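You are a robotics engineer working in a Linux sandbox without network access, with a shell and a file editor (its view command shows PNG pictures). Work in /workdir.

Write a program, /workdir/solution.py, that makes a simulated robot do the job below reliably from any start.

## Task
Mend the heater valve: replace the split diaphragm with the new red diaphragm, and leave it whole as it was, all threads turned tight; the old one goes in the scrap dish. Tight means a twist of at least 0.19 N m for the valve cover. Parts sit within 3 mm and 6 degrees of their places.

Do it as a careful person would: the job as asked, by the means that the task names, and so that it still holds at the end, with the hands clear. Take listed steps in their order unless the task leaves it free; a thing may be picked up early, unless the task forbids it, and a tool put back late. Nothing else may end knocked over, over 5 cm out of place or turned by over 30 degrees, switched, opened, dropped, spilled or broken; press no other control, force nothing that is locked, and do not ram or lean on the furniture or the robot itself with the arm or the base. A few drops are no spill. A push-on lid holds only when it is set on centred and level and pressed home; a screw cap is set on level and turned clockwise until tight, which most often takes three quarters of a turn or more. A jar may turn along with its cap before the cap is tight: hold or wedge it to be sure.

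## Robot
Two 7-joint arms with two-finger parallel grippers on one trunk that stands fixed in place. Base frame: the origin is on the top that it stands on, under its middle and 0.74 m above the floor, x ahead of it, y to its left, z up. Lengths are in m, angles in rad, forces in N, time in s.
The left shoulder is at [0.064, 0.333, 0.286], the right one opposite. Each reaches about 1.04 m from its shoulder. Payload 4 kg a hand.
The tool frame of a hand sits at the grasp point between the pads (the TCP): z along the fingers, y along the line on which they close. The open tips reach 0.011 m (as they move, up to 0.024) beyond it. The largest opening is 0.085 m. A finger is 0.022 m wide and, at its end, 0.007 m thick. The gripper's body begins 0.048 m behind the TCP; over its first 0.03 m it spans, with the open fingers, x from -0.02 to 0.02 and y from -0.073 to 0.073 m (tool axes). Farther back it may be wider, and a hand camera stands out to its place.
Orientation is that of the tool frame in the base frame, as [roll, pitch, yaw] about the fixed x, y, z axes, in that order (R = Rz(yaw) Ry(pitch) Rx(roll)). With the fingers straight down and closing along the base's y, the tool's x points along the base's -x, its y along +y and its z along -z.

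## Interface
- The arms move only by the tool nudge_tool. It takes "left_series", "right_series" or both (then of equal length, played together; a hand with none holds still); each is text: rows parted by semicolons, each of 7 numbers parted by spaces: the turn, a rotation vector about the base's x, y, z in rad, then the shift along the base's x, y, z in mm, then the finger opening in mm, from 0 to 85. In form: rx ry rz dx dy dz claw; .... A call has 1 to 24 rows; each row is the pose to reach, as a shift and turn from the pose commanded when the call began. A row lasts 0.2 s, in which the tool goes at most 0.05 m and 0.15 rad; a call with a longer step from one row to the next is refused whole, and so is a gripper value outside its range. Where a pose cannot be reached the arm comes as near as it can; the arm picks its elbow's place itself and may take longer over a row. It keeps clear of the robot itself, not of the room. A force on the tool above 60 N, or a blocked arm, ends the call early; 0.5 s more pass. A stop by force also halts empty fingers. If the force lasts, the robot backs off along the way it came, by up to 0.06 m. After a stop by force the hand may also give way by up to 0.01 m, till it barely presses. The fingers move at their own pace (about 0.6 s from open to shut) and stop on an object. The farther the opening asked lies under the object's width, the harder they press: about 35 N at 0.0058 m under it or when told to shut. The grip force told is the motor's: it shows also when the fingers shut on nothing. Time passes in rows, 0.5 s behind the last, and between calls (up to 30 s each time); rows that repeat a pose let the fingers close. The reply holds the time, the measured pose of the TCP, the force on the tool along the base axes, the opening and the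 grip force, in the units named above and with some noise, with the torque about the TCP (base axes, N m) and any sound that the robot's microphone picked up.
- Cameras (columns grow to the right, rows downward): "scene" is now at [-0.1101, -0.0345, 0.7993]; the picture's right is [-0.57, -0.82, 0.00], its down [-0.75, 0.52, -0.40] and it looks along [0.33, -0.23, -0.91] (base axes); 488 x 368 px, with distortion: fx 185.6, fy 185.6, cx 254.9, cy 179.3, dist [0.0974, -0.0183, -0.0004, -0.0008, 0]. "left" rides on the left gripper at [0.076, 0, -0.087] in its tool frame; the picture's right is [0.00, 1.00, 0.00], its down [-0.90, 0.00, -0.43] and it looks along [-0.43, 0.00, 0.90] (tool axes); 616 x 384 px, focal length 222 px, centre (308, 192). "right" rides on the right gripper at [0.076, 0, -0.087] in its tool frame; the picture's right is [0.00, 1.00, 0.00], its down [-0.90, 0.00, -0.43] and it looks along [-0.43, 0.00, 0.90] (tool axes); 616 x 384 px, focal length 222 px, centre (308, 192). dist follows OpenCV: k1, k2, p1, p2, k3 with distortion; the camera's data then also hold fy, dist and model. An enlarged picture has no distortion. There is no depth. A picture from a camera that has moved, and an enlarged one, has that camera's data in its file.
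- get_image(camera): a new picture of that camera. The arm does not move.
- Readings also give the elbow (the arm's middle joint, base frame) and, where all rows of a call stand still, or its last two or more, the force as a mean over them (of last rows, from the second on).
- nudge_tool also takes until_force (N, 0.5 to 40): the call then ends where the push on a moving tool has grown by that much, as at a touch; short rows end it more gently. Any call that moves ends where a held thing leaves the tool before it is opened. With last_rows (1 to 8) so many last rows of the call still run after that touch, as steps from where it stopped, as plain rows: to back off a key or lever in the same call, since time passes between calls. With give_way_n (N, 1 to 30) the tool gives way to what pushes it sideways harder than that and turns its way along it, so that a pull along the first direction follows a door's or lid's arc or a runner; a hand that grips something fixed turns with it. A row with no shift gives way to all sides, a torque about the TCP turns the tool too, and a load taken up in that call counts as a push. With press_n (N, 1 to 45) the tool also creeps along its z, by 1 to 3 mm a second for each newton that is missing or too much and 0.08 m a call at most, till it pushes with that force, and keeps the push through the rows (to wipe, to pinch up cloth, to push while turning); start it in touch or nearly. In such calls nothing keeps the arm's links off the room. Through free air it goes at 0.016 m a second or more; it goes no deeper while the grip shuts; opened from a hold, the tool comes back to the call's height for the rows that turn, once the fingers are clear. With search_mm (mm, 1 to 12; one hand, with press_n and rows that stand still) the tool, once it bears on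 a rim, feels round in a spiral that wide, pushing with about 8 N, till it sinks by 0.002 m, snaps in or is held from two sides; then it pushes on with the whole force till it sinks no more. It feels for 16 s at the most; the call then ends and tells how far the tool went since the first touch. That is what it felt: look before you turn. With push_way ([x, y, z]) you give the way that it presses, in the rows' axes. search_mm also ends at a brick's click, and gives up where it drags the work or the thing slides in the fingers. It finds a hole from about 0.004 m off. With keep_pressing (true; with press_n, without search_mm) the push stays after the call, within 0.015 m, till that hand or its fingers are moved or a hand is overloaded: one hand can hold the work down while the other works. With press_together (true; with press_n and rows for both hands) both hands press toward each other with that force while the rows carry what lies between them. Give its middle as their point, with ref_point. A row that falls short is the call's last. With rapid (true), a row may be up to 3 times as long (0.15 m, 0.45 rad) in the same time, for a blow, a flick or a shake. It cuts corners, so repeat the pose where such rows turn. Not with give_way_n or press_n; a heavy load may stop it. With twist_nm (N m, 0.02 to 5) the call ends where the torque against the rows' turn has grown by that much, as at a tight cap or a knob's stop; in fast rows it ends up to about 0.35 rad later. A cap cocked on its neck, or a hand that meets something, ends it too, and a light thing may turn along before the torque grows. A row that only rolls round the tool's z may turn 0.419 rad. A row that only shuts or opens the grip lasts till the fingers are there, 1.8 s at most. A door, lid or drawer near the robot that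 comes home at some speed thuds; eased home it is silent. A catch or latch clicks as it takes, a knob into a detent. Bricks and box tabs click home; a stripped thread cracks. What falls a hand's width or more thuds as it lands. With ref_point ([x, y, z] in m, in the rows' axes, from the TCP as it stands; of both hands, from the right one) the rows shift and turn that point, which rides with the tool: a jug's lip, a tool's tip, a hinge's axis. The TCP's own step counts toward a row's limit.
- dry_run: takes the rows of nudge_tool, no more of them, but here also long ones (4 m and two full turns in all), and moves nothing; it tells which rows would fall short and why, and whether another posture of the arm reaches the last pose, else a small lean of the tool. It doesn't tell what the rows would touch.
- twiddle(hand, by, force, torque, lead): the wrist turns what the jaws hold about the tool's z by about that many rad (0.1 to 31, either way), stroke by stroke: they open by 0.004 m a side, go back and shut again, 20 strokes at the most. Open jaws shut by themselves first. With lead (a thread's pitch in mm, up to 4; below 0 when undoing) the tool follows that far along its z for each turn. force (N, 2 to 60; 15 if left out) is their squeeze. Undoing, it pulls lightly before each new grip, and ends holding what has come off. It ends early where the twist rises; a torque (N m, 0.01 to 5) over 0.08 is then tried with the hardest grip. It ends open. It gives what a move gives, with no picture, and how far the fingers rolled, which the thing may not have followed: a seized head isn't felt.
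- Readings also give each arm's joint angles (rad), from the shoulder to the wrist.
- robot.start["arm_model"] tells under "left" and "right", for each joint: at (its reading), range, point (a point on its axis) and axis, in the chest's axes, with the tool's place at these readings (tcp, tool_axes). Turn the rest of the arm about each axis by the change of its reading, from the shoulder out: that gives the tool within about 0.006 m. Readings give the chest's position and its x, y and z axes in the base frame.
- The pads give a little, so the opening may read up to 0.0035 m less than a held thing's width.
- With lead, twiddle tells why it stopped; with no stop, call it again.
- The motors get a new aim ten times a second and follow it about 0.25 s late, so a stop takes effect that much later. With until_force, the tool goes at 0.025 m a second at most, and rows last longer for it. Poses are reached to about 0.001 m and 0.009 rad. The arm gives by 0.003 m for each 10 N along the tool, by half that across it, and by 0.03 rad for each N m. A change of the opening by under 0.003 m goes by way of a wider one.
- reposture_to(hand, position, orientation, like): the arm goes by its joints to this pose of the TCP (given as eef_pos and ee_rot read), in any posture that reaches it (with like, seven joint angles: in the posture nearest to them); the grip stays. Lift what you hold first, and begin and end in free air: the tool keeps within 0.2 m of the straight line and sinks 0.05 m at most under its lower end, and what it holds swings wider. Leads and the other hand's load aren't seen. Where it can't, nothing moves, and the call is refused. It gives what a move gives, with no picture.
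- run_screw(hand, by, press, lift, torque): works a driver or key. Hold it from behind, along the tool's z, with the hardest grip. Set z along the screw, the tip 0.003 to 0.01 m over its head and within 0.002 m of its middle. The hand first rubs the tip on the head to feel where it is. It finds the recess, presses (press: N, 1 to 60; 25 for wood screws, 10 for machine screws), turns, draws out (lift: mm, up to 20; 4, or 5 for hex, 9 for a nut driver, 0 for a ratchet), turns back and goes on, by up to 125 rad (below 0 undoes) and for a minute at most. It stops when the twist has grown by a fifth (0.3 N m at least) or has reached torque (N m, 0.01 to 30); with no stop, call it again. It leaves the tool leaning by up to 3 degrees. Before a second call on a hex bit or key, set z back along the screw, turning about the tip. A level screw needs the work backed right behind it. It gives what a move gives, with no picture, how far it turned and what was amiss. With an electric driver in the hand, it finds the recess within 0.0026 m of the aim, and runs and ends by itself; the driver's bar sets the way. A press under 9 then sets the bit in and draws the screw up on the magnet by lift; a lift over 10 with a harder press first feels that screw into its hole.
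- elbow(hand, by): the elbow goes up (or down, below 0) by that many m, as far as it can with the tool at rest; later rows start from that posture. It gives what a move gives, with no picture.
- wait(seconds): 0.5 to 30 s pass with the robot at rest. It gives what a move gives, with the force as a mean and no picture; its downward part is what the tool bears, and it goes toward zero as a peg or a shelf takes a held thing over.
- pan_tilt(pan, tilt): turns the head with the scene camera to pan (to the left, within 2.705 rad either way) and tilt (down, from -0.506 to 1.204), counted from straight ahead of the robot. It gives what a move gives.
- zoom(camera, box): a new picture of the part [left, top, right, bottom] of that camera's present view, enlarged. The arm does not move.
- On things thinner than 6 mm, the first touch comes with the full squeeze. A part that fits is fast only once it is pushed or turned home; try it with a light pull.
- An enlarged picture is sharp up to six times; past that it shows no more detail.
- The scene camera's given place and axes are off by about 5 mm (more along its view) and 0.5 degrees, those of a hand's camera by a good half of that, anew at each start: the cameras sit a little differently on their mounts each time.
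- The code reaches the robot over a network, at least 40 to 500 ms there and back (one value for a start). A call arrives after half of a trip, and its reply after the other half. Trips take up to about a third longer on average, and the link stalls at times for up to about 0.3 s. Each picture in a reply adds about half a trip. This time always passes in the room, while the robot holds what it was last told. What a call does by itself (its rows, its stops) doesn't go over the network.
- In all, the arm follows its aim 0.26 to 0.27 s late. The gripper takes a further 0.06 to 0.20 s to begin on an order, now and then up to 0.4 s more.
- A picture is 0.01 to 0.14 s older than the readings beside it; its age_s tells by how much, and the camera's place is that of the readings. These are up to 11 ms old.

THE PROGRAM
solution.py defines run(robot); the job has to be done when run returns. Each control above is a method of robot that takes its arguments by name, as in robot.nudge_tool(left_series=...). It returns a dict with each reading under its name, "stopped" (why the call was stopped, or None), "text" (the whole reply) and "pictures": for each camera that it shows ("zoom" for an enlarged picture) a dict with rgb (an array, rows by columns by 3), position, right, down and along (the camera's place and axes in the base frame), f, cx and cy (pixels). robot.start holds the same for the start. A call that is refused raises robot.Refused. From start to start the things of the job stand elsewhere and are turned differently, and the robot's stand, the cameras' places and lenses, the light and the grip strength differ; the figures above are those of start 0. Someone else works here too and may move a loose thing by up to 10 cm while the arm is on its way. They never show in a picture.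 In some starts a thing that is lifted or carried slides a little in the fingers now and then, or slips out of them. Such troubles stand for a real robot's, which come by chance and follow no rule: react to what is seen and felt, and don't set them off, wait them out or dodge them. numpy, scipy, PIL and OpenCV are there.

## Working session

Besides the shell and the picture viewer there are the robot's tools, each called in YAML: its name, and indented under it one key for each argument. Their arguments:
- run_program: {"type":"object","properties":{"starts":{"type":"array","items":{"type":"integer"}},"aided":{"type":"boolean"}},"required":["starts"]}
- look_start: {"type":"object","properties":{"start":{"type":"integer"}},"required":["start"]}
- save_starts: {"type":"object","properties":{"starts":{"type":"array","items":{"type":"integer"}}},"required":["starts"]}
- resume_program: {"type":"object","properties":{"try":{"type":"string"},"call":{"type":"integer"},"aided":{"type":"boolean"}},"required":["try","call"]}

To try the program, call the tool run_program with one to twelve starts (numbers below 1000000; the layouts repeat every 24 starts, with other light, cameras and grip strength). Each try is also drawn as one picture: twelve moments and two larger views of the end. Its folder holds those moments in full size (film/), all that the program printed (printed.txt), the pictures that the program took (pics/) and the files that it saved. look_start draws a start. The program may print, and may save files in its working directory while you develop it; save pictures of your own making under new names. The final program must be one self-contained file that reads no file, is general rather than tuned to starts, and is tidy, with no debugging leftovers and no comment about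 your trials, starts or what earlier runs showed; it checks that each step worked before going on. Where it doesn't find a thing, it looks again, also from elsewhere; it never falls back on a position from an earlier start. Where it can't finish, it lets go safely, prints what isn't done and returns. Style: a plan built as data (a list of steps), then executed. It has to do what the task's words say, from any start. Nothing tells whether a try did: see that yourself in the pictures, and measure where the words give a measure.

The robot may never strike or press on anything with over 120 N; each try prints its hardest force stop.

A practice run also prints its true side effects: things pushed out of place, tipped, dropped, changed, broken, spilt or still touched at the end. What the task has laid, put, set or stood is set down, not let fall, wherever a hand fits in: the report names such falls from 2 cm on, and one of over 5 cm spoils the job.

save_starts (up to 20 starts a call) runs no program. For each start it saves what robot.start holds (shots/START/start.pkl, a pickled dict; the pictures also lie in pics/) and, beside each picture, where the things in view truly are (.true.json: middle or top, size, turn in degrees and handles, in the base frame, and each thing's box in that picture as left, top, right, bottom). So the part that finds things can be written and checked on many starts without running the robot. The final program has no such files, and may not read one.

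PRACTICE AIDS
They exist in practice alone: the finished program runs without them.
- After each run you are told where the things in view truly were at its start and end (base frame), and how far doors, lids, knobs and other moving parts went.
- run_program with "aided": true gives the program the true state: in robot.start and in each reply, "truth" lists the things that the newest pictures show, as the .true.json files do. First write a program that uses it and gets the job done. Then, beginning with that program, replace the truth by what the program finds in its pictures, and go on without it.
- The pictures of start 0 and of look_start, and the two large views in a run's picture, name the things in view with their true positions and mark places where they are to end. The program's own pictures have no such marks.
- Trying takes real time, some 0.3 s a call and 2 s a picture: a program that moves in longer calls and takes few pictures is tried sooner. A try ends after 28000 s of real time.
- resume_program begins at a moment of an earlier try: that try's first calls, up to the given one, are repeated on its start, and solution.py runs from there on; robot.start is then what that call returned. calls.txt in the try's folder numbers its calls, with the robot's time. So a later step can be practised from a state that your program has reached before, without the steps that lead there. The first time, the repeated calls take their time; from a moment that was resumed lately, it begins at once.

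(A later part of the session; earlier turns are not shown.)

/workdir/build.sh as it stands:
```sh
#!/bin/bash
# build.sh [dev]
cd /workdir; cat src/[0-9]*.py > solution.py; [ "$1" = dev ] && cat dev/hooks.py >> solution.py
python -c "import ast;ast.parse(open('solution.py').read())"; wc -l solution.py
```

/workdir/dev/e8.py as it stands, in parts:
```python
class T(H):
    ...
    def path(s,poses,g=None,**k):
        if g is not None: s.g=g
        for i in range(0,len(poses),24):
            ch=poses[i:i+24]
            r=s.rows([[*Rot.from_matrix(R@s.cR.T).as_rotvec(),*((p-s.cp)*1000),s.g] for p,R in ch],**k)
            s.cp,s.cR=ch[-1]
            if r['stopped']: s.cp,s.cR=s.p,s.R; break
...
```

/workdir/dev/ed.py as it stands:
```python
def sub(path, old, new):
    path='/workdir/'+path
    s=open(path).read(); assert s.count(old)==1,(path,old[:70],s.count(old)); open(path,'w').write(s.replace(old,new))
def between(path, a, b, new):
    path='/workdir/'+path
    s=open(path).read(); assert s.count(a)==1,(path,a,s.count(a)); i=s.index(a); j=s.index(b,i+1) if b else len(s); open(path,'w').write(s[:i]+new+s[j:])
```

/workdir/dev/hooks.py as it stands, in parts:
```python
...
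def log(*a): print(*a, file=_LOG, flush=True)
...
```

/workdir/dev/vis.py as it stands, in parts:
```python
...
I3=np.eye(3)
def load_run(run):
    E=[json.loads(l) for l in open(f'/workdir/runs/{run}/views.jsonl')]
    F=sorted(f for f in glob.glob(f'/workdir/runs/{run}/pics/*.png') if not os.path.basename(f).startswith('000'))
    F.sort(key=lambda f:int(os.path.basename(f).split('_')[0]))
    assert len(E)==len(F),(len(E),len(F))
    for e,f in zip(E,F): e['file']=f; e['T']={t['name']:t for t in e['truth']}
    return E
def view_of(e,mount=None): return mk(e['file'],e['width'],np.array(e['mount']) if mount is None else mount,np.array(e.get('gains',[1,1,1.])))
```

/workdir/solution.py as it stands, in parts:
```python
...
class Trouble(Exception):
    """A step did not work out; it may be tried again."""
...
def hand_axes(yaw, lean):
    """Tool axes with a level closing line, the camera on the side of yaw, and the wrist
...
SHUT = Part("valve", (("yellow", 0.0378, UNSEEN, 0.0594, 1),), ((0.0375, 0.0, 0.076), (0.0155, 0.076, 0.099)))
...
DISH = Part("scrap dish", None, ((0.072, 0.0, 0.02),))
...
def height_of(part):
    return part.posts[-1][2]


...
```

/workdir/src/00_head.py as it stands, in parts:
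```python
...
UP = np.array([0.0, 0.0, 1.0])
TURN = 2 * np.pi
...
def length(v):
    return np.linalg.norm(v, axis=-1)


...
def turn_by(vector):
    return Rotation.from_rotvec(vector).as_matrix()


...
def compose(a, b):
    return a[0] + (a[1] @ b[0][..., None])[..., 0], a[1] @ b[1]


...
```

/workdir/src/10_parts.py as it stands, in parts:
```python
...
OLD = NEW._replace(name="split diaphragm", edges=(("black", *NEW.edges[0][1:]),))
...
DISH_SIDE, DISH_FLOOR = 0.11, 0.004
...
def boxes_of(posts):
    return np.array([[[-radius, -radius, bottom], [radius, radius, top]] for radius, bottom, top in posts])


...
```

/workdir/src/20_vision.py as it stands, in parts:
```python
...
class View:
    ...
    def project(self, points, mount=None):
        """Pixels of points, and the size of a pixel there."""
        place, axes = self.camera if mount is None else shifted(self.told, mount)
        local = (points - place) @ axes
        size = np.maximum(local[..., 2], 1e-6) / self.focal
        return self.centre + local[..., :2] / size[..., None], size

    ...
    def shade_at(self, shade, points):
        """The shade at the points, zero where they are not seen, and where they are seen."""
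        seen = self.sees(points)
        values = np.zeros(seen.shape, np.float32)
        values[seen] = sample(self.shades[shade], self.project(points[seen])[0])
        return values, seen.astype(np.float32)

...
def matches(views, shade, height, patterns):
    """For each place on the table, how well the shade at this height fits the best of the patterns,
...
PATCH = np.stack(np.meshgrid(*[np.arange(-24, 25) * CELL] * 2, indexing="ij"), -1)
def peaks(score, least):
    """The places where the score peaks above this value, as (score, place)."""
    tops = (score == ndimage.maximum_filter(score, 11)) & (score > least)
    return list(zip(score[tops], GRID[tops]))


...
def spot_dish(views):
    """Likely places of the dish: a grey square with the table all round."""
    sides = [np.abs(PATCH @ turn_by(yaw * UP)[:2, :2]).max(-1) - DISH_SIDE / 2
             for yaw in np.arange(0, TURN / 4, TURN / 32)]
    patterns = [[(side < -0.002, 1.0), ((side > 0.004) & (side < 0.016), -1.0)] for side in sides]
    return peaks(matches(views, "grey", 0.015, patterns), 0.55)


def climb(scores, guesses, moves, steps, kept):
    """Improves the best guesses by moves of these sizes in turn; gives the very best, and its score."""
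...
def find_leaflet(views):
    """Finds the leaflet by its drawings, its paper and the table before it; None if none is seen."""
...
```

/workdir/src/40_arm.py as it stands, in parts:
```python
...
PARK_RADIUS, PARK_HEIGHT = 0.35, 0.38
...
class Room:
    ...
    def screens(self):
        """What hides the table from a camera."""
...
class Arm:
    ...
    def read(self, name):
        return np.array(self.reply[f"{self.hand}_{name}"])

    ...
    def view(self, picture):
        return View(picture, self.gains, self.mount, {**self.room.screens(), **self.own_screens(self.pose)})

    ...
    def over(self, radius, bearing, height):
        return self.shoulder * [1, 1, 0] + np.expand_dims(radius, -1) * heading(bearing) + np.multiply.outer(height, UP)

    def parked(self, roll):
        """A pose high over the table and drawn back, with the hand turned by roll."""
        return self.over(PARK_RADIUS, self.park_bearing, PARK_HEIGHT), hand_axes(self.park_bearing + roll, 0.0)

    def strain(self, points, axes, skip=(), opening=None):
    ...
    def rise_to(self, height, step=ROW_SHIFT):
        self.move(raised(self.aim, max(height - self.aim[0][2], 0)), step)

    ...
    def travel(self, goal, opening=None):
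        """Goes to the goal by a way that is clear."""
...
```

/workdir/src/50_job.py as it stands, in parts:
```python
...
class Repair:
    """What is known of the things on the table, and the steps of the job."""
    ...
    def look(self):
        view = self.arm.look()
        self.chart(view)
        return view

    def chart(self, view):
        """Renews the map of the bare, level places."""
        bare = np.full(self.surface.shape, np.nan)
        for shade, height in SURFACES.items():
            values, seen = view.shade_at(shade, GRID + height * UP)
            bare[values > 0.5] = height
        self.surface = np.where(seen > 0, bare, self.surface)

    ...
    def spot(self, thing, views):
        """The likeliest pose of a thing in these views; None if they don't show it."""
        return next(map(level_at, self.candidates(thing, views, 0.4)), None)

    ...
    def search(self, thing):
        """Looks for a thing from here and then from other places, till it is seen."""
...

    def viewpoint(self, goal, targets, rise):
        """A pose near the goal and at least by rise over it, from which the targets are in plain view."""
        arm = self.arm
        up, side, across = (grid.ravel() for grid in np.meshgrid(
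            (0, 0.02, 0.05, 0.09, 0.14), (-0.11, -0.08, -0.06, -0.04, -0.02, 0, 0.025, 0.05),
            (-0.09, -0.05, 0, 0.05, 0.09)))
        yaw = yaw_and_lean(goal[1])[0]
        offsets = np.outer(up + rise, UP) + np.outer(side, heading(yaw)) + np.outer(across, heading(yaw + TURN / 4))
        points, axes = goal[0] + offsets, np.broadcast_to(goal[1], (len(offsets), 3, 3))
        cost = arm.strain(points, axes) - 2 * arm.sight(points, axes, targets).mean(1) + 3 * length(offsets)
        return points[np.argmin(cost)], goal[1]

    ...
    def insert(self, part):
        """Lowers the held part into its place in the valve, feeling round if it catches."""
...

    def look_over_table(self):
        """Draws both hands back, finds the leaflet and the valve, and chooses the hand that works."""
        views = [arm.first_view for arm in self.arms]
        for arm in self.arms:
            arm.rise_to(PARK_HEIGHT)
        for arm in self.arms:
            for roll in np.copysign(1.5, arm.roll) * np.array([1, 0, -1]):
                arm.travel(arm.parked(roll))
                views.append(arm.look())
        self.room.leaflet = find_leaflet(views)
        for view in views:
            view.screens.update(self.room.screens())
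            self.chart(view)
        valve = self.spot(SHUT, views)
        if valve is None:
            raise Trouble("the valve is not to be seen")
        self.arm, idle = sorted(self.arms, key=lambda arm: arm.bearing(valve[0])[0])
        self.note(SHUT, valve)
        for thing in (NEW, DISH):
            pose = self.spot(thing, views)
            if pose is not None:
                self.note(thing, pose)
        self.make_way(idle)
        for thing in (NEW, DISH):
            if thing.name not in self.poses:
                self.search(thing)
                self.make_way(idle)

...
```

```bash
cd /workdir && grep -E "fit |==|!!|calib" runs/035_start203/log.txt | cut -c1-200 | tail -52; awk '/== set the cover on/{f=1} /== screw the cover/{f=0} f' runs/035_start203/log.txt | cut -c1-250
```

```text
    fit valve  q0.98 at[228.6, 303.8, -1.1] tilt0.0  
    fit valve  q0.91 at[228.6, 303.8, -1.1] tilt0.0  
    fit valve  q0.86 at[229.7, 305.0, -0.4] tilt0.0  
    fit valve  q0.82 at[229.6, 304.9, -0.9] tilt0.0  
    calibrate [1.2, 0.5, -1.0, -1.9, -1.5, -2.3] [229.3, 303.9, 0.0] 0.1
== unscrew the cover
    fit valve  q0.94 at[229.2, 304.1, 0.1] tilt0.0  
    fit valve  q0.89 at[230.5, 303.1, 0.1] tilt0.0  
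== put the cover aside
    fit valve cover hand q0.98 at[268.9, 150.1, 28.1] tilt0.5  inhand[17.1, -0.2, 58.3] a19.6
    fit valve cover  q0.98 at[267.6, 151.1, 0.0] tilt0.3  
== put the push pin aside
    fit valve  q0.90 at[233.5, 306.1, 0.0] tilt0.0  
    fit valve  q0.85 at[233.9, 305.9, 0.0] tilt0.0  
    fit push pin hand q1.00 at[131.2, 530.9, 47.4] tilt1.1  inhand[6.8, 0.2, 45.9] a8.8
    fit push pin  q0.98 at[132.0, 528.6, 7.8] tilt0.8  
== lay the split diaphragm in the scrap dish
    fit valve  q0.96 at[233.1, 306.3, 0.0] tilt0.0  
    fit valve  q0.96 at[233.2, 305.9, 0.0] tilt0.0  
    fit split diaphragm hand q1.00 at[125.5, 76.8, 37.8] tilt0.5  inhand[8.6, 0.1, 33.0] a19.3
    fit split diaphragm  q1.00 at[124.7, 75.3, 4.8] tilt0.6  
== fit the red diaphragm
    fit red diaphragm  q0.00 at[234.0, 482.0, 4.0] tilt0.0  
    fit red diaphragm  q1.00 at[138.5, 464.6, 8.1] tilt0.5  
    fit red diaphragm  q1.00 at[138.9, 465.3, 8.1] tilt0.5  
    fit valve  q0.94 at[233.4, 306.3, 0.0] tilt0.0  
    fit red diaphragm hand q1.00 at[232.9, 305.8, 69.8] tilt1.0  inhand[8.0, 0.1, 32.4] a19.3
    fit red diaphragm  q0.83 at[232.9, 305.9, 50.5] tilt0.4  
== fit the push pin
    fit push pin  q0.87 at[132.1, 528.8, 8.0] tilt0.4  
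    fit push pin  q0.83 at[132.4, 528.9, 8.0] tilt0.4  
    fit valve  q0.85 at[233.8, 306.4, 0.0] tilt0.0  
    fit push pin hand q0.84 at[235.8, 307.1, 102.8] tilt3.2  inhand[14.4, -0.1, 47.7] a16.5
    fit push pin  q0.90 at[233.3, 307.2, 52.6] tilt2.4  
== set the cover on
    fit valve cover  q0.99 at[267.6, 151.3, 0.2] tilt0.3  
    fit valve cover  q0.98 at[267.6, 150.9, 0.2] tilt0.3  
    fit valve  q0.70 at[233.0, 306.3, 0.0] tilt0.0  
    fit valve  q0.70 at[233.0, 306.3, 0.0] tilt0.0  
    fit valve cover hand q0.88 at[230.9, 306.4, 126.6] tilt0.4  inhand[7.3, -0.0, 63.2] a9.8
    fit valve cover  q0.71 at[234.2, 306.5, 50.7] tilt0.3  
== screw the cover tight
    fit valve  q0.91 at[233.4, 306.6, 5.3] tilt0.0  
    fit valve  q0.88 at[235.4, 307.6, 5.3] tilt0.0  
!! Trouble('the cover does not get tight') ['screw_on_cover', 'tighten']
== screw the cover tight
    fit valve  q0.88 at[230.9, 309.5, 3.2] tilt0.0  
    fit valve  q1.00 at[230.9, 309.9, 3.2] tilt0.0  
    fit valve  q0.91 at[230.7, 309.6, -0.1] tilt0.0  
== see that the split diaphragm is still in the dish
    fit split diaphragm  q0.89 at[124.3, 74.9, 5.0] tilt0.9  
== take the hand clear
== set the cover on
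  184 nudge l x9  t380.1 p[268.2, 151.8, 108.0] y-38 l9.7 F[1.0, -0.3, -0.4] M[0.01, 0.0, -0.02]  w0.0278 g0.1 q[0.6, 0.4, -0.1, 2.2, 0.1, 0.7, -0.1] 
  185 zoom left
    fit valve cover  q0.99 at[267.6, 151.3, 0.2] tilt0.3  
  186 nudge l x1  t382.1 p[269.2, 151.1, 108.2] y-38 l9.6 F[-0.3, 0.2, -1.3] M[0.0, -0.01, -0.03]  w0.053 g0.0 q[0.6, 0.4, -0.1, 2.2, 0.1, 0.7, -0.1] 
  187 nudge l x10 {'until_force': 8} t384.8 p[270.1, 150.1, 58.3] y-38 l9.6 F[0.8, -0.2, 1.0] M[0.0, -0.03, 0.01]  w0.053 g0.0 q[0.6, 0.5, -0.1, 2.2, 0.1, 0.6, -0.1] 
  188 zoom left
    fit valve cover  q0.98 at[267.6, 150.9, 0.2] tilt0.3  
  189 nudge l x1  t386.1 p[270.1, 150.0, 58.5] y-38 l9.6 F[0.1, 0.3, 0.7] M[-0.01, 0.0, -0.01]  w0.053 g0.0 q[0.6, 0.5, -0.1, 2.2, 0.1, 0.6, -0.1] 
  190 nudge l x2  t387.7 p[270.2, 149.9, 58.6] y-38 l9.5 F[-0.2, -1.0, 0.6] M[-0.06, 0.04, -0.02]  w0.0304 g34.5 q[0.6, 0.5, -0.1, 2.2, 0.1, 0.6, -0.1] 
  191 nudge l x7 {'until_force': 9} t389.8 p[268.4, 149.9, 71.2] y-38 l9.5 F[-0.8, 0.2, -2.2] M[-0.03, 0.0, 0.03]  w0.0304 g34.6 q[0.6, 0.5, -0.1, 2.2, 0.1, 0.6, -0.1] 
  192 nudge l x2  t390.9 p[269.8, 149.3, 90.6] y-38 l9.5 F[0.9, -0.3, -1.7] M[0.0, 0.02, 0.03] foot[268.7, 149.9, 31.2] w0.0304 g34.8 q[0.6, 0.4, -0.1, 2.2, 0.1, 0.7, -0.1] 
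  193 nudge l x17  t395.2 p[187.3, 261.9, 190.0] y-7 l9.5 F[0.1, 0.3, -2.2] M[0.0, 0.0, -0.04] foot[186.0, 262.2, 130.6] w0.0304 g35.2 q[0.4, -0.1, -0.0, 2.4, -0.0, 1.0, -0.2] 
  194 nudge l x1  t396.1 p[188.6, 262.6, 191.0] y-8 l9.7 F[0.2, -0.8, -1.6] M[0.02, -0.04, -0.02] foot[187.1, 262.5, 131.6] w0.0304 g34.5 q[0.4, -0.1, 0.0, 2.4, -0.1, 1.0, -0.2] 
  195 zoom left
    fit valve  q0.70 at[233.0, 306.3, 0.0] tilt0.0  
    spot valve -> [234.0, 306.0, 0.0] 0.1s
    fit valve  q0.70 at[233.0, 306.3, 0.0] tilt0.0  
  196 nudge l x5  t398.7 p[236.6, 307.1, 191.7] y-7 l9.7 F[0.0, 1.1, -1.9] M[0.0, 0.01, 0.02] foot[235.1, 307.0, 132.3] w0.0304 g34.8 q[0.3, -0.0, 0.2, 2.3, -0.0, 1.0, 0.0] 
  197 nudge l x1  t399.6 p[234.6, 305.5, 190.1] y-8 l10.0 F[-0.9, 0.5, -1.9] M[-0.02, 0.0, 0.0] foot[232.9, 306.1, 130.7] w0.0304 g34.7 q[0.3, -0.0, 0.1, 2.3, 0.0, 1.0, -0.0] 
  198 zoom left
    fit valve cover hand q0.88 at[230.9, 306.4, 126.6] tilt0.4  inhand[7.3, -0.0, 63.2] a9.8
  199 nudge l x4 {'until_force': 4} t401.5 p[235.7, 305.0, 175.8] y-7 l10.0 F[0.0, 0.5, -2.1] M[-0.02, -0.02, -0.05] foot[232.0, 305.9, 112.3] w0.0304 g34.8 q[0.3, 0.0, 0.1, 2.3, 0.0, 0.9, -0.0] 
  200 nudge l x1  t402.5 p[237.2, 305.7, 176.5] y-7 l10.0 F[-0.3, -0.1, -1.8] M[-0.01, -0.02, 0.0] foot[233.5, 306.6, 113.0] w0.0304 g35.1 q[0.3, 0.0, 0.1, 2.3, 0.0, 0.9, -0.0] 
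  201 nudge l x24 {'until_force': 3} t408.0 p[237.2, 305.3, 127.7] y-8 l10.0 F[0.6, 0.8, -1.1] M[0.02, -0.03, 0.01] foot[233.5, 306.2, 64.2] w0.0304 g34.8 q[0.3, 0.2, 0.1, 2.4, -0.0, 0.7, 0.0] 
  202 nudge l x12 {'until_force': 3} t410.2 p[236.7, 306.4, 118.8] y-8 l10.0 F[-0.2, -0.6, -2.4] M[-0.03, 0.0, -0.02] foot[233.0, 307.3, 55.3] w0.0304 g35.1 q[0.3, 0.2, 0.1, 2.4, -0.0, 0.7, 0.0] STOP stopped in row 7 (left hand): the force on the too
    lower 0.041999999999999996 -> 0.055274897197314946 0.0s
  203 nudge l x7 {'until_force': 5} t411.9 p[237.3, 305.8, 113.2] y-8 l9.9 F[1.1, -1.4, -4.1] M[-0.09, -0.02, 0.0] foot[233.7, 306.7, 49.7] w0.0304 g34.6 q[0.2, 0.2, 0.1, 2.5, -0.0, 0.7, 0.0] STOP stopped in row 5 (left hand): the force on the tool c
    lower 0.041999999999999996 -> 0.049670759637605325 0.0s
  204 nudge l x2  t413.4 p[236.3, 306.2, 113.5] y-8 l9.9 F[-0.1, 0.9, -0.6] M[-0.04, -0.02, 0.01]  w0.0519 g0.0 q[0.2, 0.2, 0.1, 2.5, -0.0, 0.7, 0.0] 
  205 nudge l x5  t415.2 p[236.7, 306.7, 161.8] y-8 l9.8 F[-0.8, 0.1, -0.9] M[-0.02, 0.03, 0.02]  w0.0519 g0.0 q[0.3, 0.1, 0.1, 2.4, -0.0, 0.9, 0.0] 
  206 zoom left
    fit valve cover  q0.71 at[234.2, 306.5, 50.7] tilt0.3  
```

```bash
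cd /workdir && cat > /tmp/f.py <<'E'
import re,glob,numpy as np
for d in sorted(glob.glob('runs/03[2-5]_*')):
    un=[];sc=[];sec=''
    for l in open(d+'/log.txt'):
        if l.startswith('=='): sec=l
        if "'twist_nm'" in l and 'STOP' not in l:
            F=np.array(eval(re.search(r' F(\[.*?\])',l).group(1)))
            (sc if 'press_n' in l else un).append(np.hypot(*F[:2]))
    print(d[5:],'unscrew max %.1f'%max(un),'screw max %.1f'%max(sc), end=' | ')
    print(len(un),len(sc))
E
python /tmp/f.py; cat dev/yaws.py
```

```text
032_start72 unscrew max 8.8 screw max 3.4 | 11 9
032_start73 unscrew max 3.5 screw max 4.0 | 10 9
032_start74 unscrew max 7.2 screw max 3.7 | 10 9
032_start75 unscrew max 3.8 screw max 5.8 | 10 9
032_start76 unscrew max 4.0 screw max 4.1 | 10 9
032_start77 unscrew max 5.6 screw max 7.2 | 10 9
032_start78 unscrew max 5.7 screw max 9.2 | 10 9
032_start79 unscrew max 5.6 screw max 5.1 | 10 9
032_start80 unscrew max 4.9 screw max 3.9 | 10 9
032_start81 unscrew max 4.9 screw max 3.8 | 10 9
032_start82 unscrew max 4.3 screw max 6.4 | 10 9
032_start83 unscrew max 6.9 screw max 6.9 | 10 9
033_start84 unscrew max 5.2 screw max 4.6 | 10 9
033_start85 unscrew max 7.6 screw max 6.5 | 10 9
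033_start86 unscrew max 5.0 screw max 5.4 | 10 9
033_start87 unscrew max 7.0 screw max 4.4 | 10 9
033_start88 unscrew max 3.9 screw max 4.7 | 10 9
033_start89 unscrew max 4.7 screw max 3.1 | 10 9
033_start90 unscrew max 5.0 screw max 4.7 | 10 9
033_start91 unscrew max 5.2 screw max 11.0 | 10 9
033_start92 unscrew max 5.1 screw max 7.1 | 10 9
033_start93 unscrew max 5.0 screw max 4.3 | 10 9
033_start94 unscrew max 7.8 screw max 4.5 | 10 9
033_start95 unscrew max 4.9 screw max 7.1 | 10 9
034_start100 unscrew max 6.3 screw max 3.3 | 10 9
034_start107 unscrew max 5.5 screw max 6.4 | 10 9
034_start113 unscrew max 5.5 screw max 5.4 | 10 9
034_start114 unscrew max 6.3 screw max 4.2 | 10 9
034_start90 unscrew max 4.0 screw max 4.3 | 10 9
034_start99 unscrew max 6.4 screw max 2.8 | 10 9
035_start107 unscrew max 5.3 screw max 3.6 | 10 9
035_start200 unscrew max 5.2 screw max 4.9 | 10 9
035_start201 unscrew max 6.2 screw max 7.2 | 10 9
035_start202 unscrew max 6.2 screw max 4.7 | 10 9
035_start203 unscrew max 6.3 screw max 11.0 | 10 8
035_start204 unscrew max 4.9 screw max 3.7 | 10 9
035_start205 unscrew max 5.8 screw max 8.1 | 10 9
035_start206 unscrew max 5.3 screw max 6.4 | 10 9
035_start207 unscrew max 6.1 screw max 3.8 | 10 9
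035_start208 unscrew max 4.4 screw max 4.8 | 10 9
035_start209 unscrew max 7.6 screw max 9.6 | 10 9
035_start210 unscrew max 4.8 screw max 7.0 | 10 9
import json,sys,glob
for d in sorted(glob.glob(f'/workdir/runs/{sys.argv[1]}*')):
    last=None; out=[]
    for l in open(d+'/views.jsonl'):
        e=json.loads(l); T={t['name']:t for t in e['truth']}
        a=[T[k].get('yaw') for k in ('heater valve',) if k in T]
        if a and a!=last: out.append(f"{e['n']}:{a[0]:.0f}")
        last=a or last
    print(d[-7:],' '.join(out))
```

View /workdir/runs/035_start203/film.png

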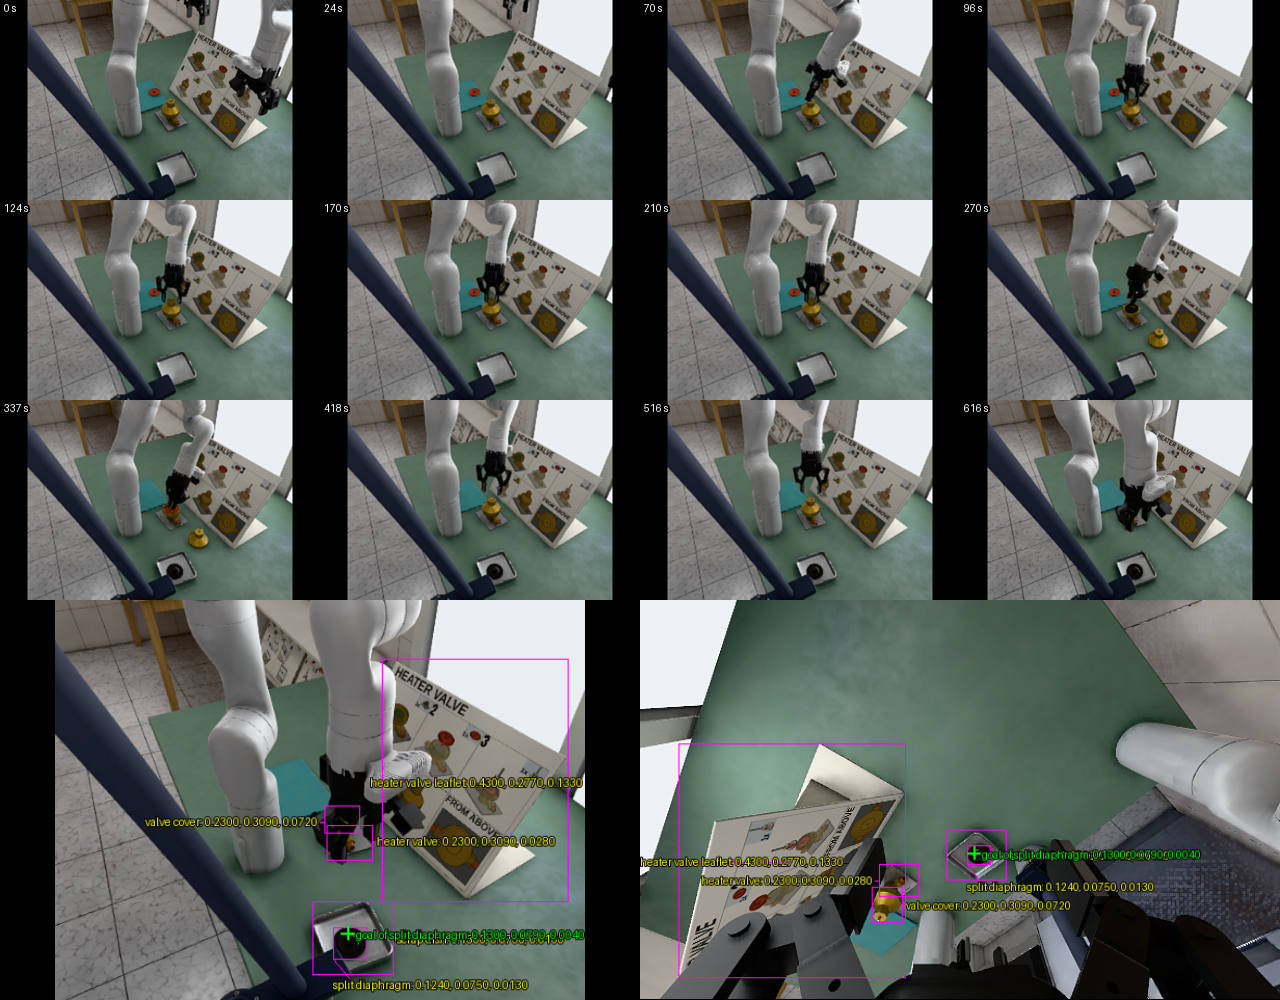

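```bash
cd /workdir && cat > /tmp/dish_data.py <<'E'
import sys,re; sys.path.insert(0,'/workdir/dev')
from vis import *
import pickle
T35={107:(130,79,-96),200:(125,87,-87),201:(414,-449,-45),202:(131,139,171),203:(130,79,-96),204:(130,176,-164),205:(135,167,-178),206:(398,-475,-71),207:(401.5,-465.5,-23),208:(422,-458,-44),209:(128,139,157),210:(149,82,-85)}
D=[]
for d in sorted(glob.glob('/workdir/runs/03[2-5]_*')):
    run=os.path.basename(d); L=open(d+'/log.txt').read().split('\n'); ns=[]; sec=''
    for a,b in zip(L,L[1:]):
        if a.startswith('=='): sec=a
        if 'get_image' in a and 'spot scrap dish' in b and 'split' in sec: ns.append(int(a.split()[0]))
    for e in load_run(run):
        if e['n'] in ns and e['held']:
            if run.startswith('035'):
                t=T35[int(run[9:])]; e['dish']=(np.array([t[0],t[1],0])/1000,np.radians(t[2]))
            else:
                t=e['T']['scrap dish']; e['dish']=(np.array(t['centre'])*[1,1,0],np.radians(t['yaw']))
            e['run']=run; D.append(e)
pickle.dump(D,open('/tmp/dish.pkl','wb')); print(len(D)); print([t for t in D[0]['truth'] if 'scrap' in t['name']])
ims=[]
for e in [e for e in D if e['run'].startswith('035')]:
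    v=view_of(e); im=cv2.resize(v.rgb.clip(0,255).astype(np.uint8),None,fx=3,fy=3,interpolation=cv2.INTER_CUBIC)
    c,y=e['dish']; R=turn_by(y*UP)
    for z,col in((0,(255,0,0)),(0.02,(255,255,0))):
        P=v.project(c+np.array([[1,1,0],[1,-1,0],[-1,-1,0],[-1,1,0]])*0.055@R.T+z*UP)[0]*3
        cv2.polylines(im,[P.astype(np.int32)],True,col,1)
    m=(v.project(c+0.01*UP)[0]*3).astype(int); im=np.pad(im,((300,300),(300,300),(0,0)))
    ims.append(cv2.resize(im[m[1]+300-280:m[1]+300+280,m[0]:m[0]+600],(400,373),interpolation=cv2.INTER_AREA))
from PIL import Image
Image.fromarray(np.vstack([np.hstack(ims[k:k+4]) for k in (0,4,8)])).save('/tmp/m.png')
E
python /tmp/dish_data.py
```

```text
47
[{'name': 'scrap', 'top': [0.125, -0.09, 0.004], 'size': [0.104, 0.104], 'yaw': 90.0}, {'name': 'scrap dish', 'centre': [0.125, -0.09, 0.01], 'size': [0.11, 0.11, 0.02], 'yaw': 90.0, 'tilt': 0, 'foot_top_z': [0.0, 0.02]}]
```

View /tmp/m.png

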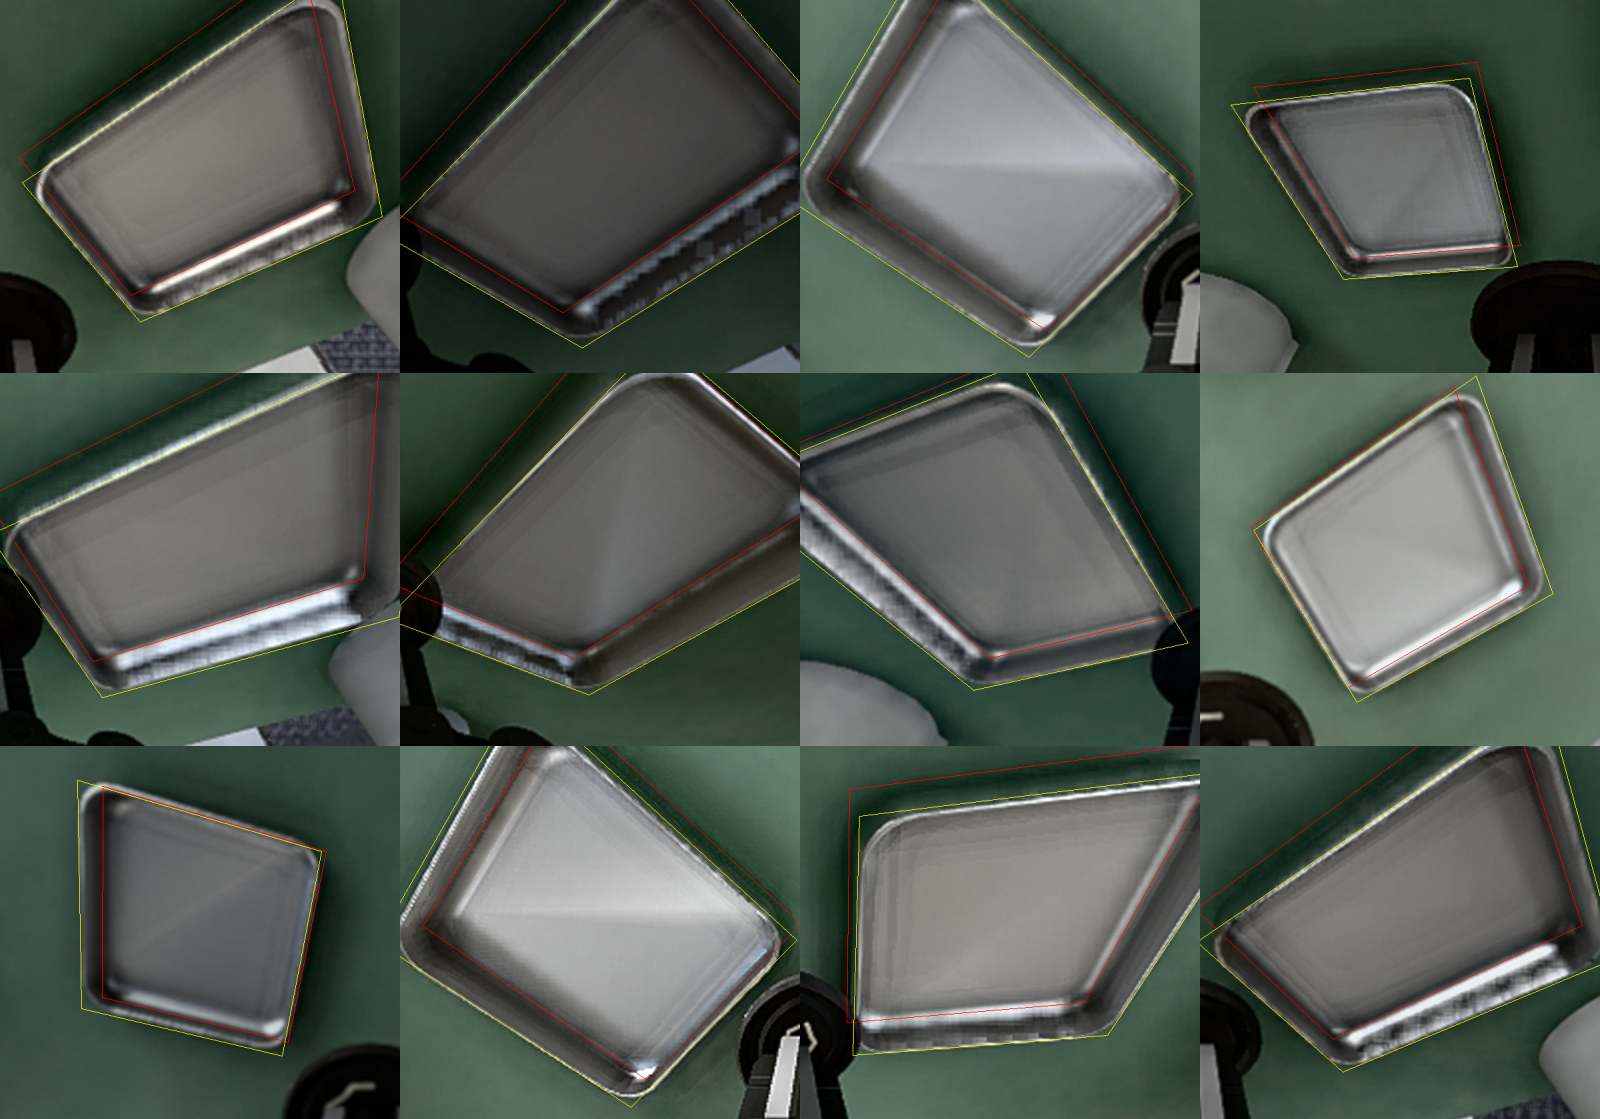

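```bash
cd /workdir && cat > /tmp/dish_eval.py <<'E'
import sys,re,pickle,time; sys.path.insert(0,'/workdir/dev')
from vis import *
D=pickle.load(open('/tmp/dish.pkl','rb'))
MAST = [(0.0, 0.0, 0.055, 0.0, 0.12), (0.04, 0.0, 0.04, 0.05, 0.12), (-0.07, 0.0, 0.045, 0.05, 0.14),
        (-0.01, 0.0, 0.035, 0.0, 0.40), (-0.05, 0.0, 0.06, 0.40, 0.90)]+[(0.064,s*0.333,0.05,0,0.2) for s in(1,-1)]
boxes = np.array([[[x - 0.9 * r, y - 0.9 * r, bottom], [x + 0.9 * r, y + 0.9 * r, top]] for x, y, r, bottom, top in MAST])
def sd(views,h,a,b,c):
    sides = [np.abs(PATCH @ turn_by(yaw * UP)[:2, :2]).max(-1) - DISH_SIDE / 2 for yaw in np.arange(0, TURN / 4, TURN / 32)]
    patterns = [[(side < a, 1.0), ((side > b) & (side < c), -1.0)] for side in sides]
    return peaks(matches(views, "grey", h, patterns), 0.55)
def fit_dish(view, place,h=0.0195,r=0.054):
    """Fits the dish's rim, the square across which grey falls off most steeply."""
    side = np.linspace(-0.04, 0.04, 17)[:, None] * [0, 1, 0] + h * UP
    bands = np.array([np.vstack([(side + [r + way * gap, 0, 0]) @ turn_by(k * TURN / 4 * UP)
                                 for k in range(4) for gap in (0.001, 0.003, 0.005)]) for way in (-1, 1)])
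    def scores(guesses):
        points = guesses[:, None, None] * [1, 1, 0] + np.einsum("nij,bkj->nbki", turn_by(guesses[:, 2:] * UP), bands)
        values, seen = view.shade_at("grey", points)
        return ((values[:, 0] - values[:, 1]) * seen.prod(1)).sum(1)/(seen.prod(1).sum(1)+20)
    moves = np.stack(np.meshgrid(*[[-1, 0, 1]] * 3), -1).reshape(-1, 3) * [1, 1, 20]
    best, s = climb(scores, place * [1, 1, 0] + np.arange(0, TURN / 4, 0.1)[:, None] * UP, moves, (0.002, 0.002, 0.001, 0.001,0.0005), 4)
    return best * [1, 1, 0], s
R=[]
for e in D:
    v=view_of(e); tool=(np.array(e['tool'][0]),np.array(e['tool'][1])); ih=(np.array(e['in_hand'][0]),np.array(e['in_hand'][1]))
    v.screens['h']=(compose(tool,ih),boxes_of(OLD.posts)); v.screens['r']=((np.zeros(3),I3),boxes)
    row=[]
    for par in ((0.015,-0.002,0.004,0.016),(0.02,-0.002,0.004,0.016),(0.02,-0.001,0.0,0.012)):
        f=[x for x in sd([v],*par) if length(x[1]-e['dish'][0])<0.03]
        row.append(length(max(f,key=lambda x:x[0])[1]-e['dish'][0])*1000 if f else np.nan)
    if f:
        t=time.time(); p,s=fit_dish(v,max(f,key=lambda x:x[0])[1]); row+= [length(p-e['dish'][0])*1000,s,time.time()-t, max(f,key=lambda x:x[0])[0]]
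    else: row+=[np.nan]*4
    print(e['run'],e['n'],np.round(row,2)); R.append(row)
print(np.nanmean(R,0).round(2),np.nanmax(R,0).round(2))
E
python /tmp/dish_eval.py
```

```text
032_start72 144 [17.46 15.   13.6   6.52  0.34  0.19  0.59]
032_start73 116 [2.   2.   2.   0.71 0.71 0.21 0.91]
032_start74 113 [0.   0.   0.   0.5  0.78 0.33 0.91]
032_start75 115 [1.   1.   1.   2.   0.78 0.23 0.9 ]
032_start76 115 [4.47 2.   2.   1.5  0.67 0.22 0.87]
032_start77 114 [16.03 16.03 16.03  9.55  0.46  0.34  0.64]
032_start78 116 [1.   1.   3.   2.   0.78 0.2  0.91]
032_start79 122 [2.24 2.24 2.24 1.8  0.76 0.19 0.89]
032_start80 122 [3.16 1.41 1.41 2.12 0.79 0.2  0.91]
032_start81 115 [1.   1.   1.   1.5  0.64 0.26 0.94]
032_start82 117 [3.16 1.41 1.41 1.12 0.74 0.22 0.94]
032_start83 122 [5.   1.   1.   0.71 0.74 0.21 0.86]
033_start84 123 [2.   2.   4.47 2.92 0.77 0.22 0.91]
033_start85 114 [5.1  3.16 1.41 0.71 0.65 0.22 0.88]
033_start86 116 [3.   1.   1.   1.5  0.74 0.22 0.93]
033_start87 121 [4.   0.   0.   1.12 0.73 0.22 0.96]
033_start88 117 [0.   0.   0.   1.5  0.8  0.2  0.94]
033_start89 113 [3.61 3.61 2.24 0.5  0.77 0.21 0.94]
033_start90 119 [13.6   9.85  9.85  3.04  0.54  0.2   0.62]
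033_start91 114 [2.24 2.24 2.24 3.54 0.75 0.35 0.95]
033_start92 115 [4.47 2.   2.   0.5  0.75 0.22 0.92]
033_start93 118 [2.24 2.24 3.61 1.5  0.78 0.22 0.89]
033_start94 116 [1.41 1.41 1.41 1.12 0.81 0.26 0.92]
033_start95 118 [8.06 6.4  6.4  1.12 0.76 0.37 0.75]
034_start100 113 [4.47 2.   2.   1.8  0.68 0.23 0.89]
034_start107 114 [  nan 12.04 13.    5.59  0.41  0.21  0.58]
034_start107 118 [1.   5.   3.   1.58 0.71 0.21 0.85]
034_start107 121 [  nan 12.04 13.    5.59  0.39  0.22  0.59]
034_start107 124 [1.   3.   3.   1.41 0.7  0.2  0.85]
034_start107 128 [ 9.43 12.04 12.04  7.16  0.39  0.2   0.61]
034_start113 126 [3.61 2.24 2.24 1.58 0.77 0.39 0.95]
034_start114 129 [12.04 16.03 12.04  2.92  0.46  0.33  0.6 ]
034_start90 124 [16.03 15.   16.76 11.54  0.43  0.4   0.56]
034_start90 127 [1.   1.   1.   2.   0.63 0.25 0.89]
034_start99 120 [5.   5.   4.12 2.69 0.77 0.25 0.88]
035_start107 114 [4.12 1.   1.   1.58 0.69 0.23 0.85]
035_start200 123 [3.16 5.1  1.41 1.12 0.73 0.23 0.79]
035_start201 116 [5.   4.12 1.   1.   0.72 0.21 0.96]
035_start202 122 [5.83 1.41 1.41 0.5  0.76 0.22 0.92]
035_start203 125 [4.12 5.   4.12 0.71 0.76 0.22 0.82]
035_start204 126 [4.47 2.   2.   1.   0.77 0.22 0.91]
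035_start205 118 [5.83 1.41 1.41 0.   0.73 0.23 0.96]
035_start206 124 [1.   1.   1.   0.5  0.64 0.27 0.91]
035_start207 117 [0.71 4.53 0.71 2.   0.6  0.41 0.91]
035_start208 116 [5.66 0.   0.   1.5  0.78 0.32 0.93]
035_start209 136 [6.08 2.24 2.24 1.8  0.74 0.22 0.95]
035_start210 115 [7.   1.   1.   0.71 0.75 0.23 0.92]
[4.73 4.09 3.81 2.24 0.68 0.25 0.85] [17.46 16.03 16.76 11.54  0.81  0.41  0.96]
```

```bash
cd /workdir && cat > /tmp/e.py <<'E'
import sys; sys.path.insert(0,'/workdir/dev')
from ed import *
sub('src/20_vision.py','''    """Likely places of the dish: a grey square with the table all round."""''','''    """Likely places of the dish: a grey square, at the height of its rim, with the table all round."""''')
sub('src/20_vision.py','''[(side < -0.002, 1.0), ((side > 0.004) & (side < 0.016), -1.0)] for side in sides]
    return peaks(matches(views, "grey", 0.015, patterns), 0.55)''','''[(side < -0.001, 1.0), ((side > 0) & (side < 0.012), -1.0)] for side in sides]
    return peaks(matches(views, "grey", height_of(DISH), patterns), 0.55)''')
sub('src/40_arm.py','''    def parked(self, roll):
        """A pose high over the table and drawn back, with the hand turned by roll."""
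        return self.over(PARK_RADIUS, self.park_bearing, PARK_HEIGHT), hand_axes(self.park_bearing + roll, 0.0)
''','''    def parked(self, roll, swing=0.0):
        """A pose high over the table, drawn back and swung outward by swing, with the hand turned by roll."""
        bearing = self.park_bearing + np.copysign(swing, self.shoulder[1])
        return self.over(PARK_RADIUS, bearing, PARK_HEIGHT), hand_axes(bearing + roll, 0.0)
''')
sub('src/50_job.py','''    def look_over_table(self):
        """Draws both hands back, finds the leaflet and the valve, and chooses the hand that works."""
        views = [arm.first_view for arm in self.arms]
        for arm in self.arms:
            arm.rise_to(PARK_HEIGHT)
        for arm in self.arms:
            for roll in np.copysign(1.5, arm.roll) * np.array([1, 0, -1]):
                arm.travel(arm.parked(roll))
                views.append(arm.look())
        self.room.leaflet = find_leaflet(views)
        for view in views:
            view.screens.update(self.room.screens())
            self.chart(view)
        valve = self.spot(SHUT, views)
        if valve is None:
            raise Trouble("the valve is not to be seen")
        self.arm, idle''','''    def look_over_table(self):
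        """Finds the valve, chooses the hand that works, and finds the new diaphragm and the dish."""
        valve, views = self.find_valve()
        self.arm, idle''')
sub('src/50_job.py','''    def viewpoint(self, goal, targets, rise):''','''    def find_valve(self):
        """Draws both hands back and looks round, from farther out each time, till the valve is seen.
        Takes note of the leaflet; gives the valve's pose and the views."""
        self.room.things.clear()
        views = [arm.first_view for arm in self.arms]
        for arm in self.arms:
            arm.rise_to(PARK_HEIGHT)
        for swing in (0.0, 0.5, 1.0):
            for arm in self.arms:
                for roll in np.copysign(1.5, arm.roll) * np.array([1, 0, -1]):
                    arm.travel(arm.parked(roll, swing))
                    views.append(arm.look())
            self.room.leaflet = find_leaflet(views)
            for view in views:
                view.screens.update(self.room.screens())
                self.chart(view)
            valve = self.spot(SHUT, views)
            if valve is not None:
                return valve, views
        raise Trouble("the valve is not to be seen")

    def viewpoint(self, goal, targets, rise):''')
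E
python /tmp/e.py && ./build.sh dev && cat >> solution.py <<'E'
_sp = Repair.spot; _C = [0]
def _s(self, thing, views):
    if thing is SHUT and len(views) > 1 and _C[0] < 2:
        _C[0] += 1; return None
    return _sp(self, thing, views)
Repair.spot = _s
E
```

```text
1756 solution.py
```

run_program:
  starts: [0,2,9,18]
  aided: true

```text
start 0: the program ran to its end; ended at 675 s after 278 calls; force stops 0; side effects: none; picture: runs/036_start0/film.png
truly, at the start (base frame, m): heater valve middle [0.231, -0.298, 0.028], turned 57.0 degrees; red diaphragm middle [0.108, -0.552, 0.017], turned 81.0 degrees; valve cover middle [0.231, -0.298, 0.072], turned 57.0 degrees; scrap top [0.125, -0.09, 0.004], turned 90.0 degrees; scrap dish middle [0.125, -0.09, 0.01], turned 90.0 degrees
truly, at the end (base frame, m): heater valve middle [0.234, -0.298, 0.028], turned 55.0 degrees; red diaphragm middle [0.233, -0.297, 0.059], turned 172.0 degrees; push pin middle [0.233, -0.297, 0.081], turned 90.0 degrees; valve cover middle [0.234, -0.298, 0.072], turned 118.0 degrees; split diaphragm middle [0.125, -0.092, 0.013], turned 50.0 degrees; scrap top [0.125, -0.09, 0.004], turned 90.0 degrees; scrap dish middle [0.125, -0.09, 0.01], turned 90.0 degrees; heater valve leaflet middle [-0.117, -0.359, 0.133], turned 91.0 degrees
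look over the table: the arm did not get there (stopped in row 7 (left hand): the arm was blocked (forearm on something outside); the commanded pose is now the measured one)
The valve is mended.

start 2: the program ran to its end; ended at 704 s after 291 calls; force stops 0; side effects: none; picture: runs/036_start2/film.png
truly, at the start (base frame, m): heater valve middle [0.263, -0.206, 0.028], turned -38.0 degrees; red diaphragm middle [0.077, -0.153, 0.017], turned -125.0 degrees; push pin middle [0.263, -0.206, 0.081], turned -38.0 degrees; valve cover middle [0.263, -0.206, 0.072], turned -38.0 degrees; scrap top [0.462, -0.15, 0.004], turned -3.0 degrees; heater valve leaflet middle [0.338, 0.103, 0.133], turned -7.0 degrees; scrap dish middle [0.462, -0.15, 0.01], turned -3.0 degrees
truly, at the end (base frame, m): heater valve middle [0.261, -0.203, 0.028], turned -39.0 degrees; red diaphragm middle [0.261, -0.203, 0.059], turned -171.0 degrees; push pin middle [0.261, -0.203, 0.081], turned -44.0 degrees; valve cover middle [0.261, -0.203, 0.072], turned 12.0 degrees; split diaphragm middle [0.463, -0.151, 0.013], turned -35.0 degrees; scrap top [0.462, -0.15, 0.004], turned -3.0 degrees; scrap dish middle [0.462, -0.15, 0.01], turned -3.0 degrees; heater valve leaflet middle [0.338, 0.103, 0.133], turned -7.0 degrees
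look over the table: the arm did not get there (stopped in row 4 (left hand): the arm was blocked (forearm on something outside); the commanded pose is now the measured one)
The valve is mended.

start 9: the program ran to its end; ended at 641 s after 308 calls; force stops 0; side effects: none; picture: runs/036_start9/film.png
truly, at the start (base frame, m): heater valve middle [0.326, -0.252, 0.028], turned 5.0 degrees; red diaphragm middle [0.153, -0.219, 0.017], turned -8.0 degrees; push pin middle [0.326, -0.252, 0.081], turned 5.0 degrees; valve cover middle [0.326, -0.252, 0.072], turned 5.0 degrees; scrap top [0.414, -0.449, 0.004], turned -45.0 degrees; heater valve leaflet middle [0.479, -0.132, 0.133], turned -46.0 degrees; scrap dish middle [0.414, -0.449, 0.01], turned -45.0 degrees
truly, at the end (base frame, m): heater valve middle [0.326, -0.255, 0.028], turned 4.0 degrees; red diaphragm middle [0.326, -0.256, 0.059], turned -37.0 degrees; valve cover middle [0.326, -0.255, 0.072], turned 47.0 degrees; split diaphragm middle [0.415, -0.45, 0.013], turned -24.0 degrees; scrap top [0.413, -0.449, 0.004], turned -45.0 degrees; scrap dish middle [0.413, -0.449, 0.01], turned -45.0 degrees; heater valve leaflet middle [0.479, -0.132, 0.133], turned -46.0 degrees
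look over the table: the arm did not get there (None)
look over the table: the arm did not get there (None)
The valve is mended.

start 18: the program ran to its end; ended at 651 s after 283 calls; force stops 0; side effects: none; picture: runs/036_start18/film.png
truly, at the start (base frame, m): heater valve middle [0.176, 0.233, 0.028], turned -91.0 degrees; red diaphragm middle [0.286, 0.293, 0.009], turned -8.0 degrees; valve cover middle [0.176, 0.233, 0.072], turned -91.0 degrees; scrap top [0.149, 0.082, 0.004], turned -85.0 degrees; heater valve leaflet middle [0.449, 0.325, 0.133], turned -95.0 degrees; scrap dish middle [0.149, 0.082, 0.01], turned -85.0 degrees; repair mat middle [0.169, 0.535, 0.004], turned -129.0 degrees
truly, at the end (base frame, m): heater valve middle [0.175, 0.233, 0.028], turned -91.0 degrees; valve cover middle [0.175, 0.233, 0.072], turned -31.0 degrees; split diaphragm middle [0.151, 0.085, 0.013], turned -151.0 degrees; scrap top [0.149, 0.082, 0.004], turned -85.0 degrees; scrap dish middle [0.149, 0.082, 0.01], turned -85.0 degrees; heater valve leaflet middle [0.449, 0.325, 0.133], turned -95.0 degrees
look over the table: the arm did not get there (None)
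The valve is mended.
```

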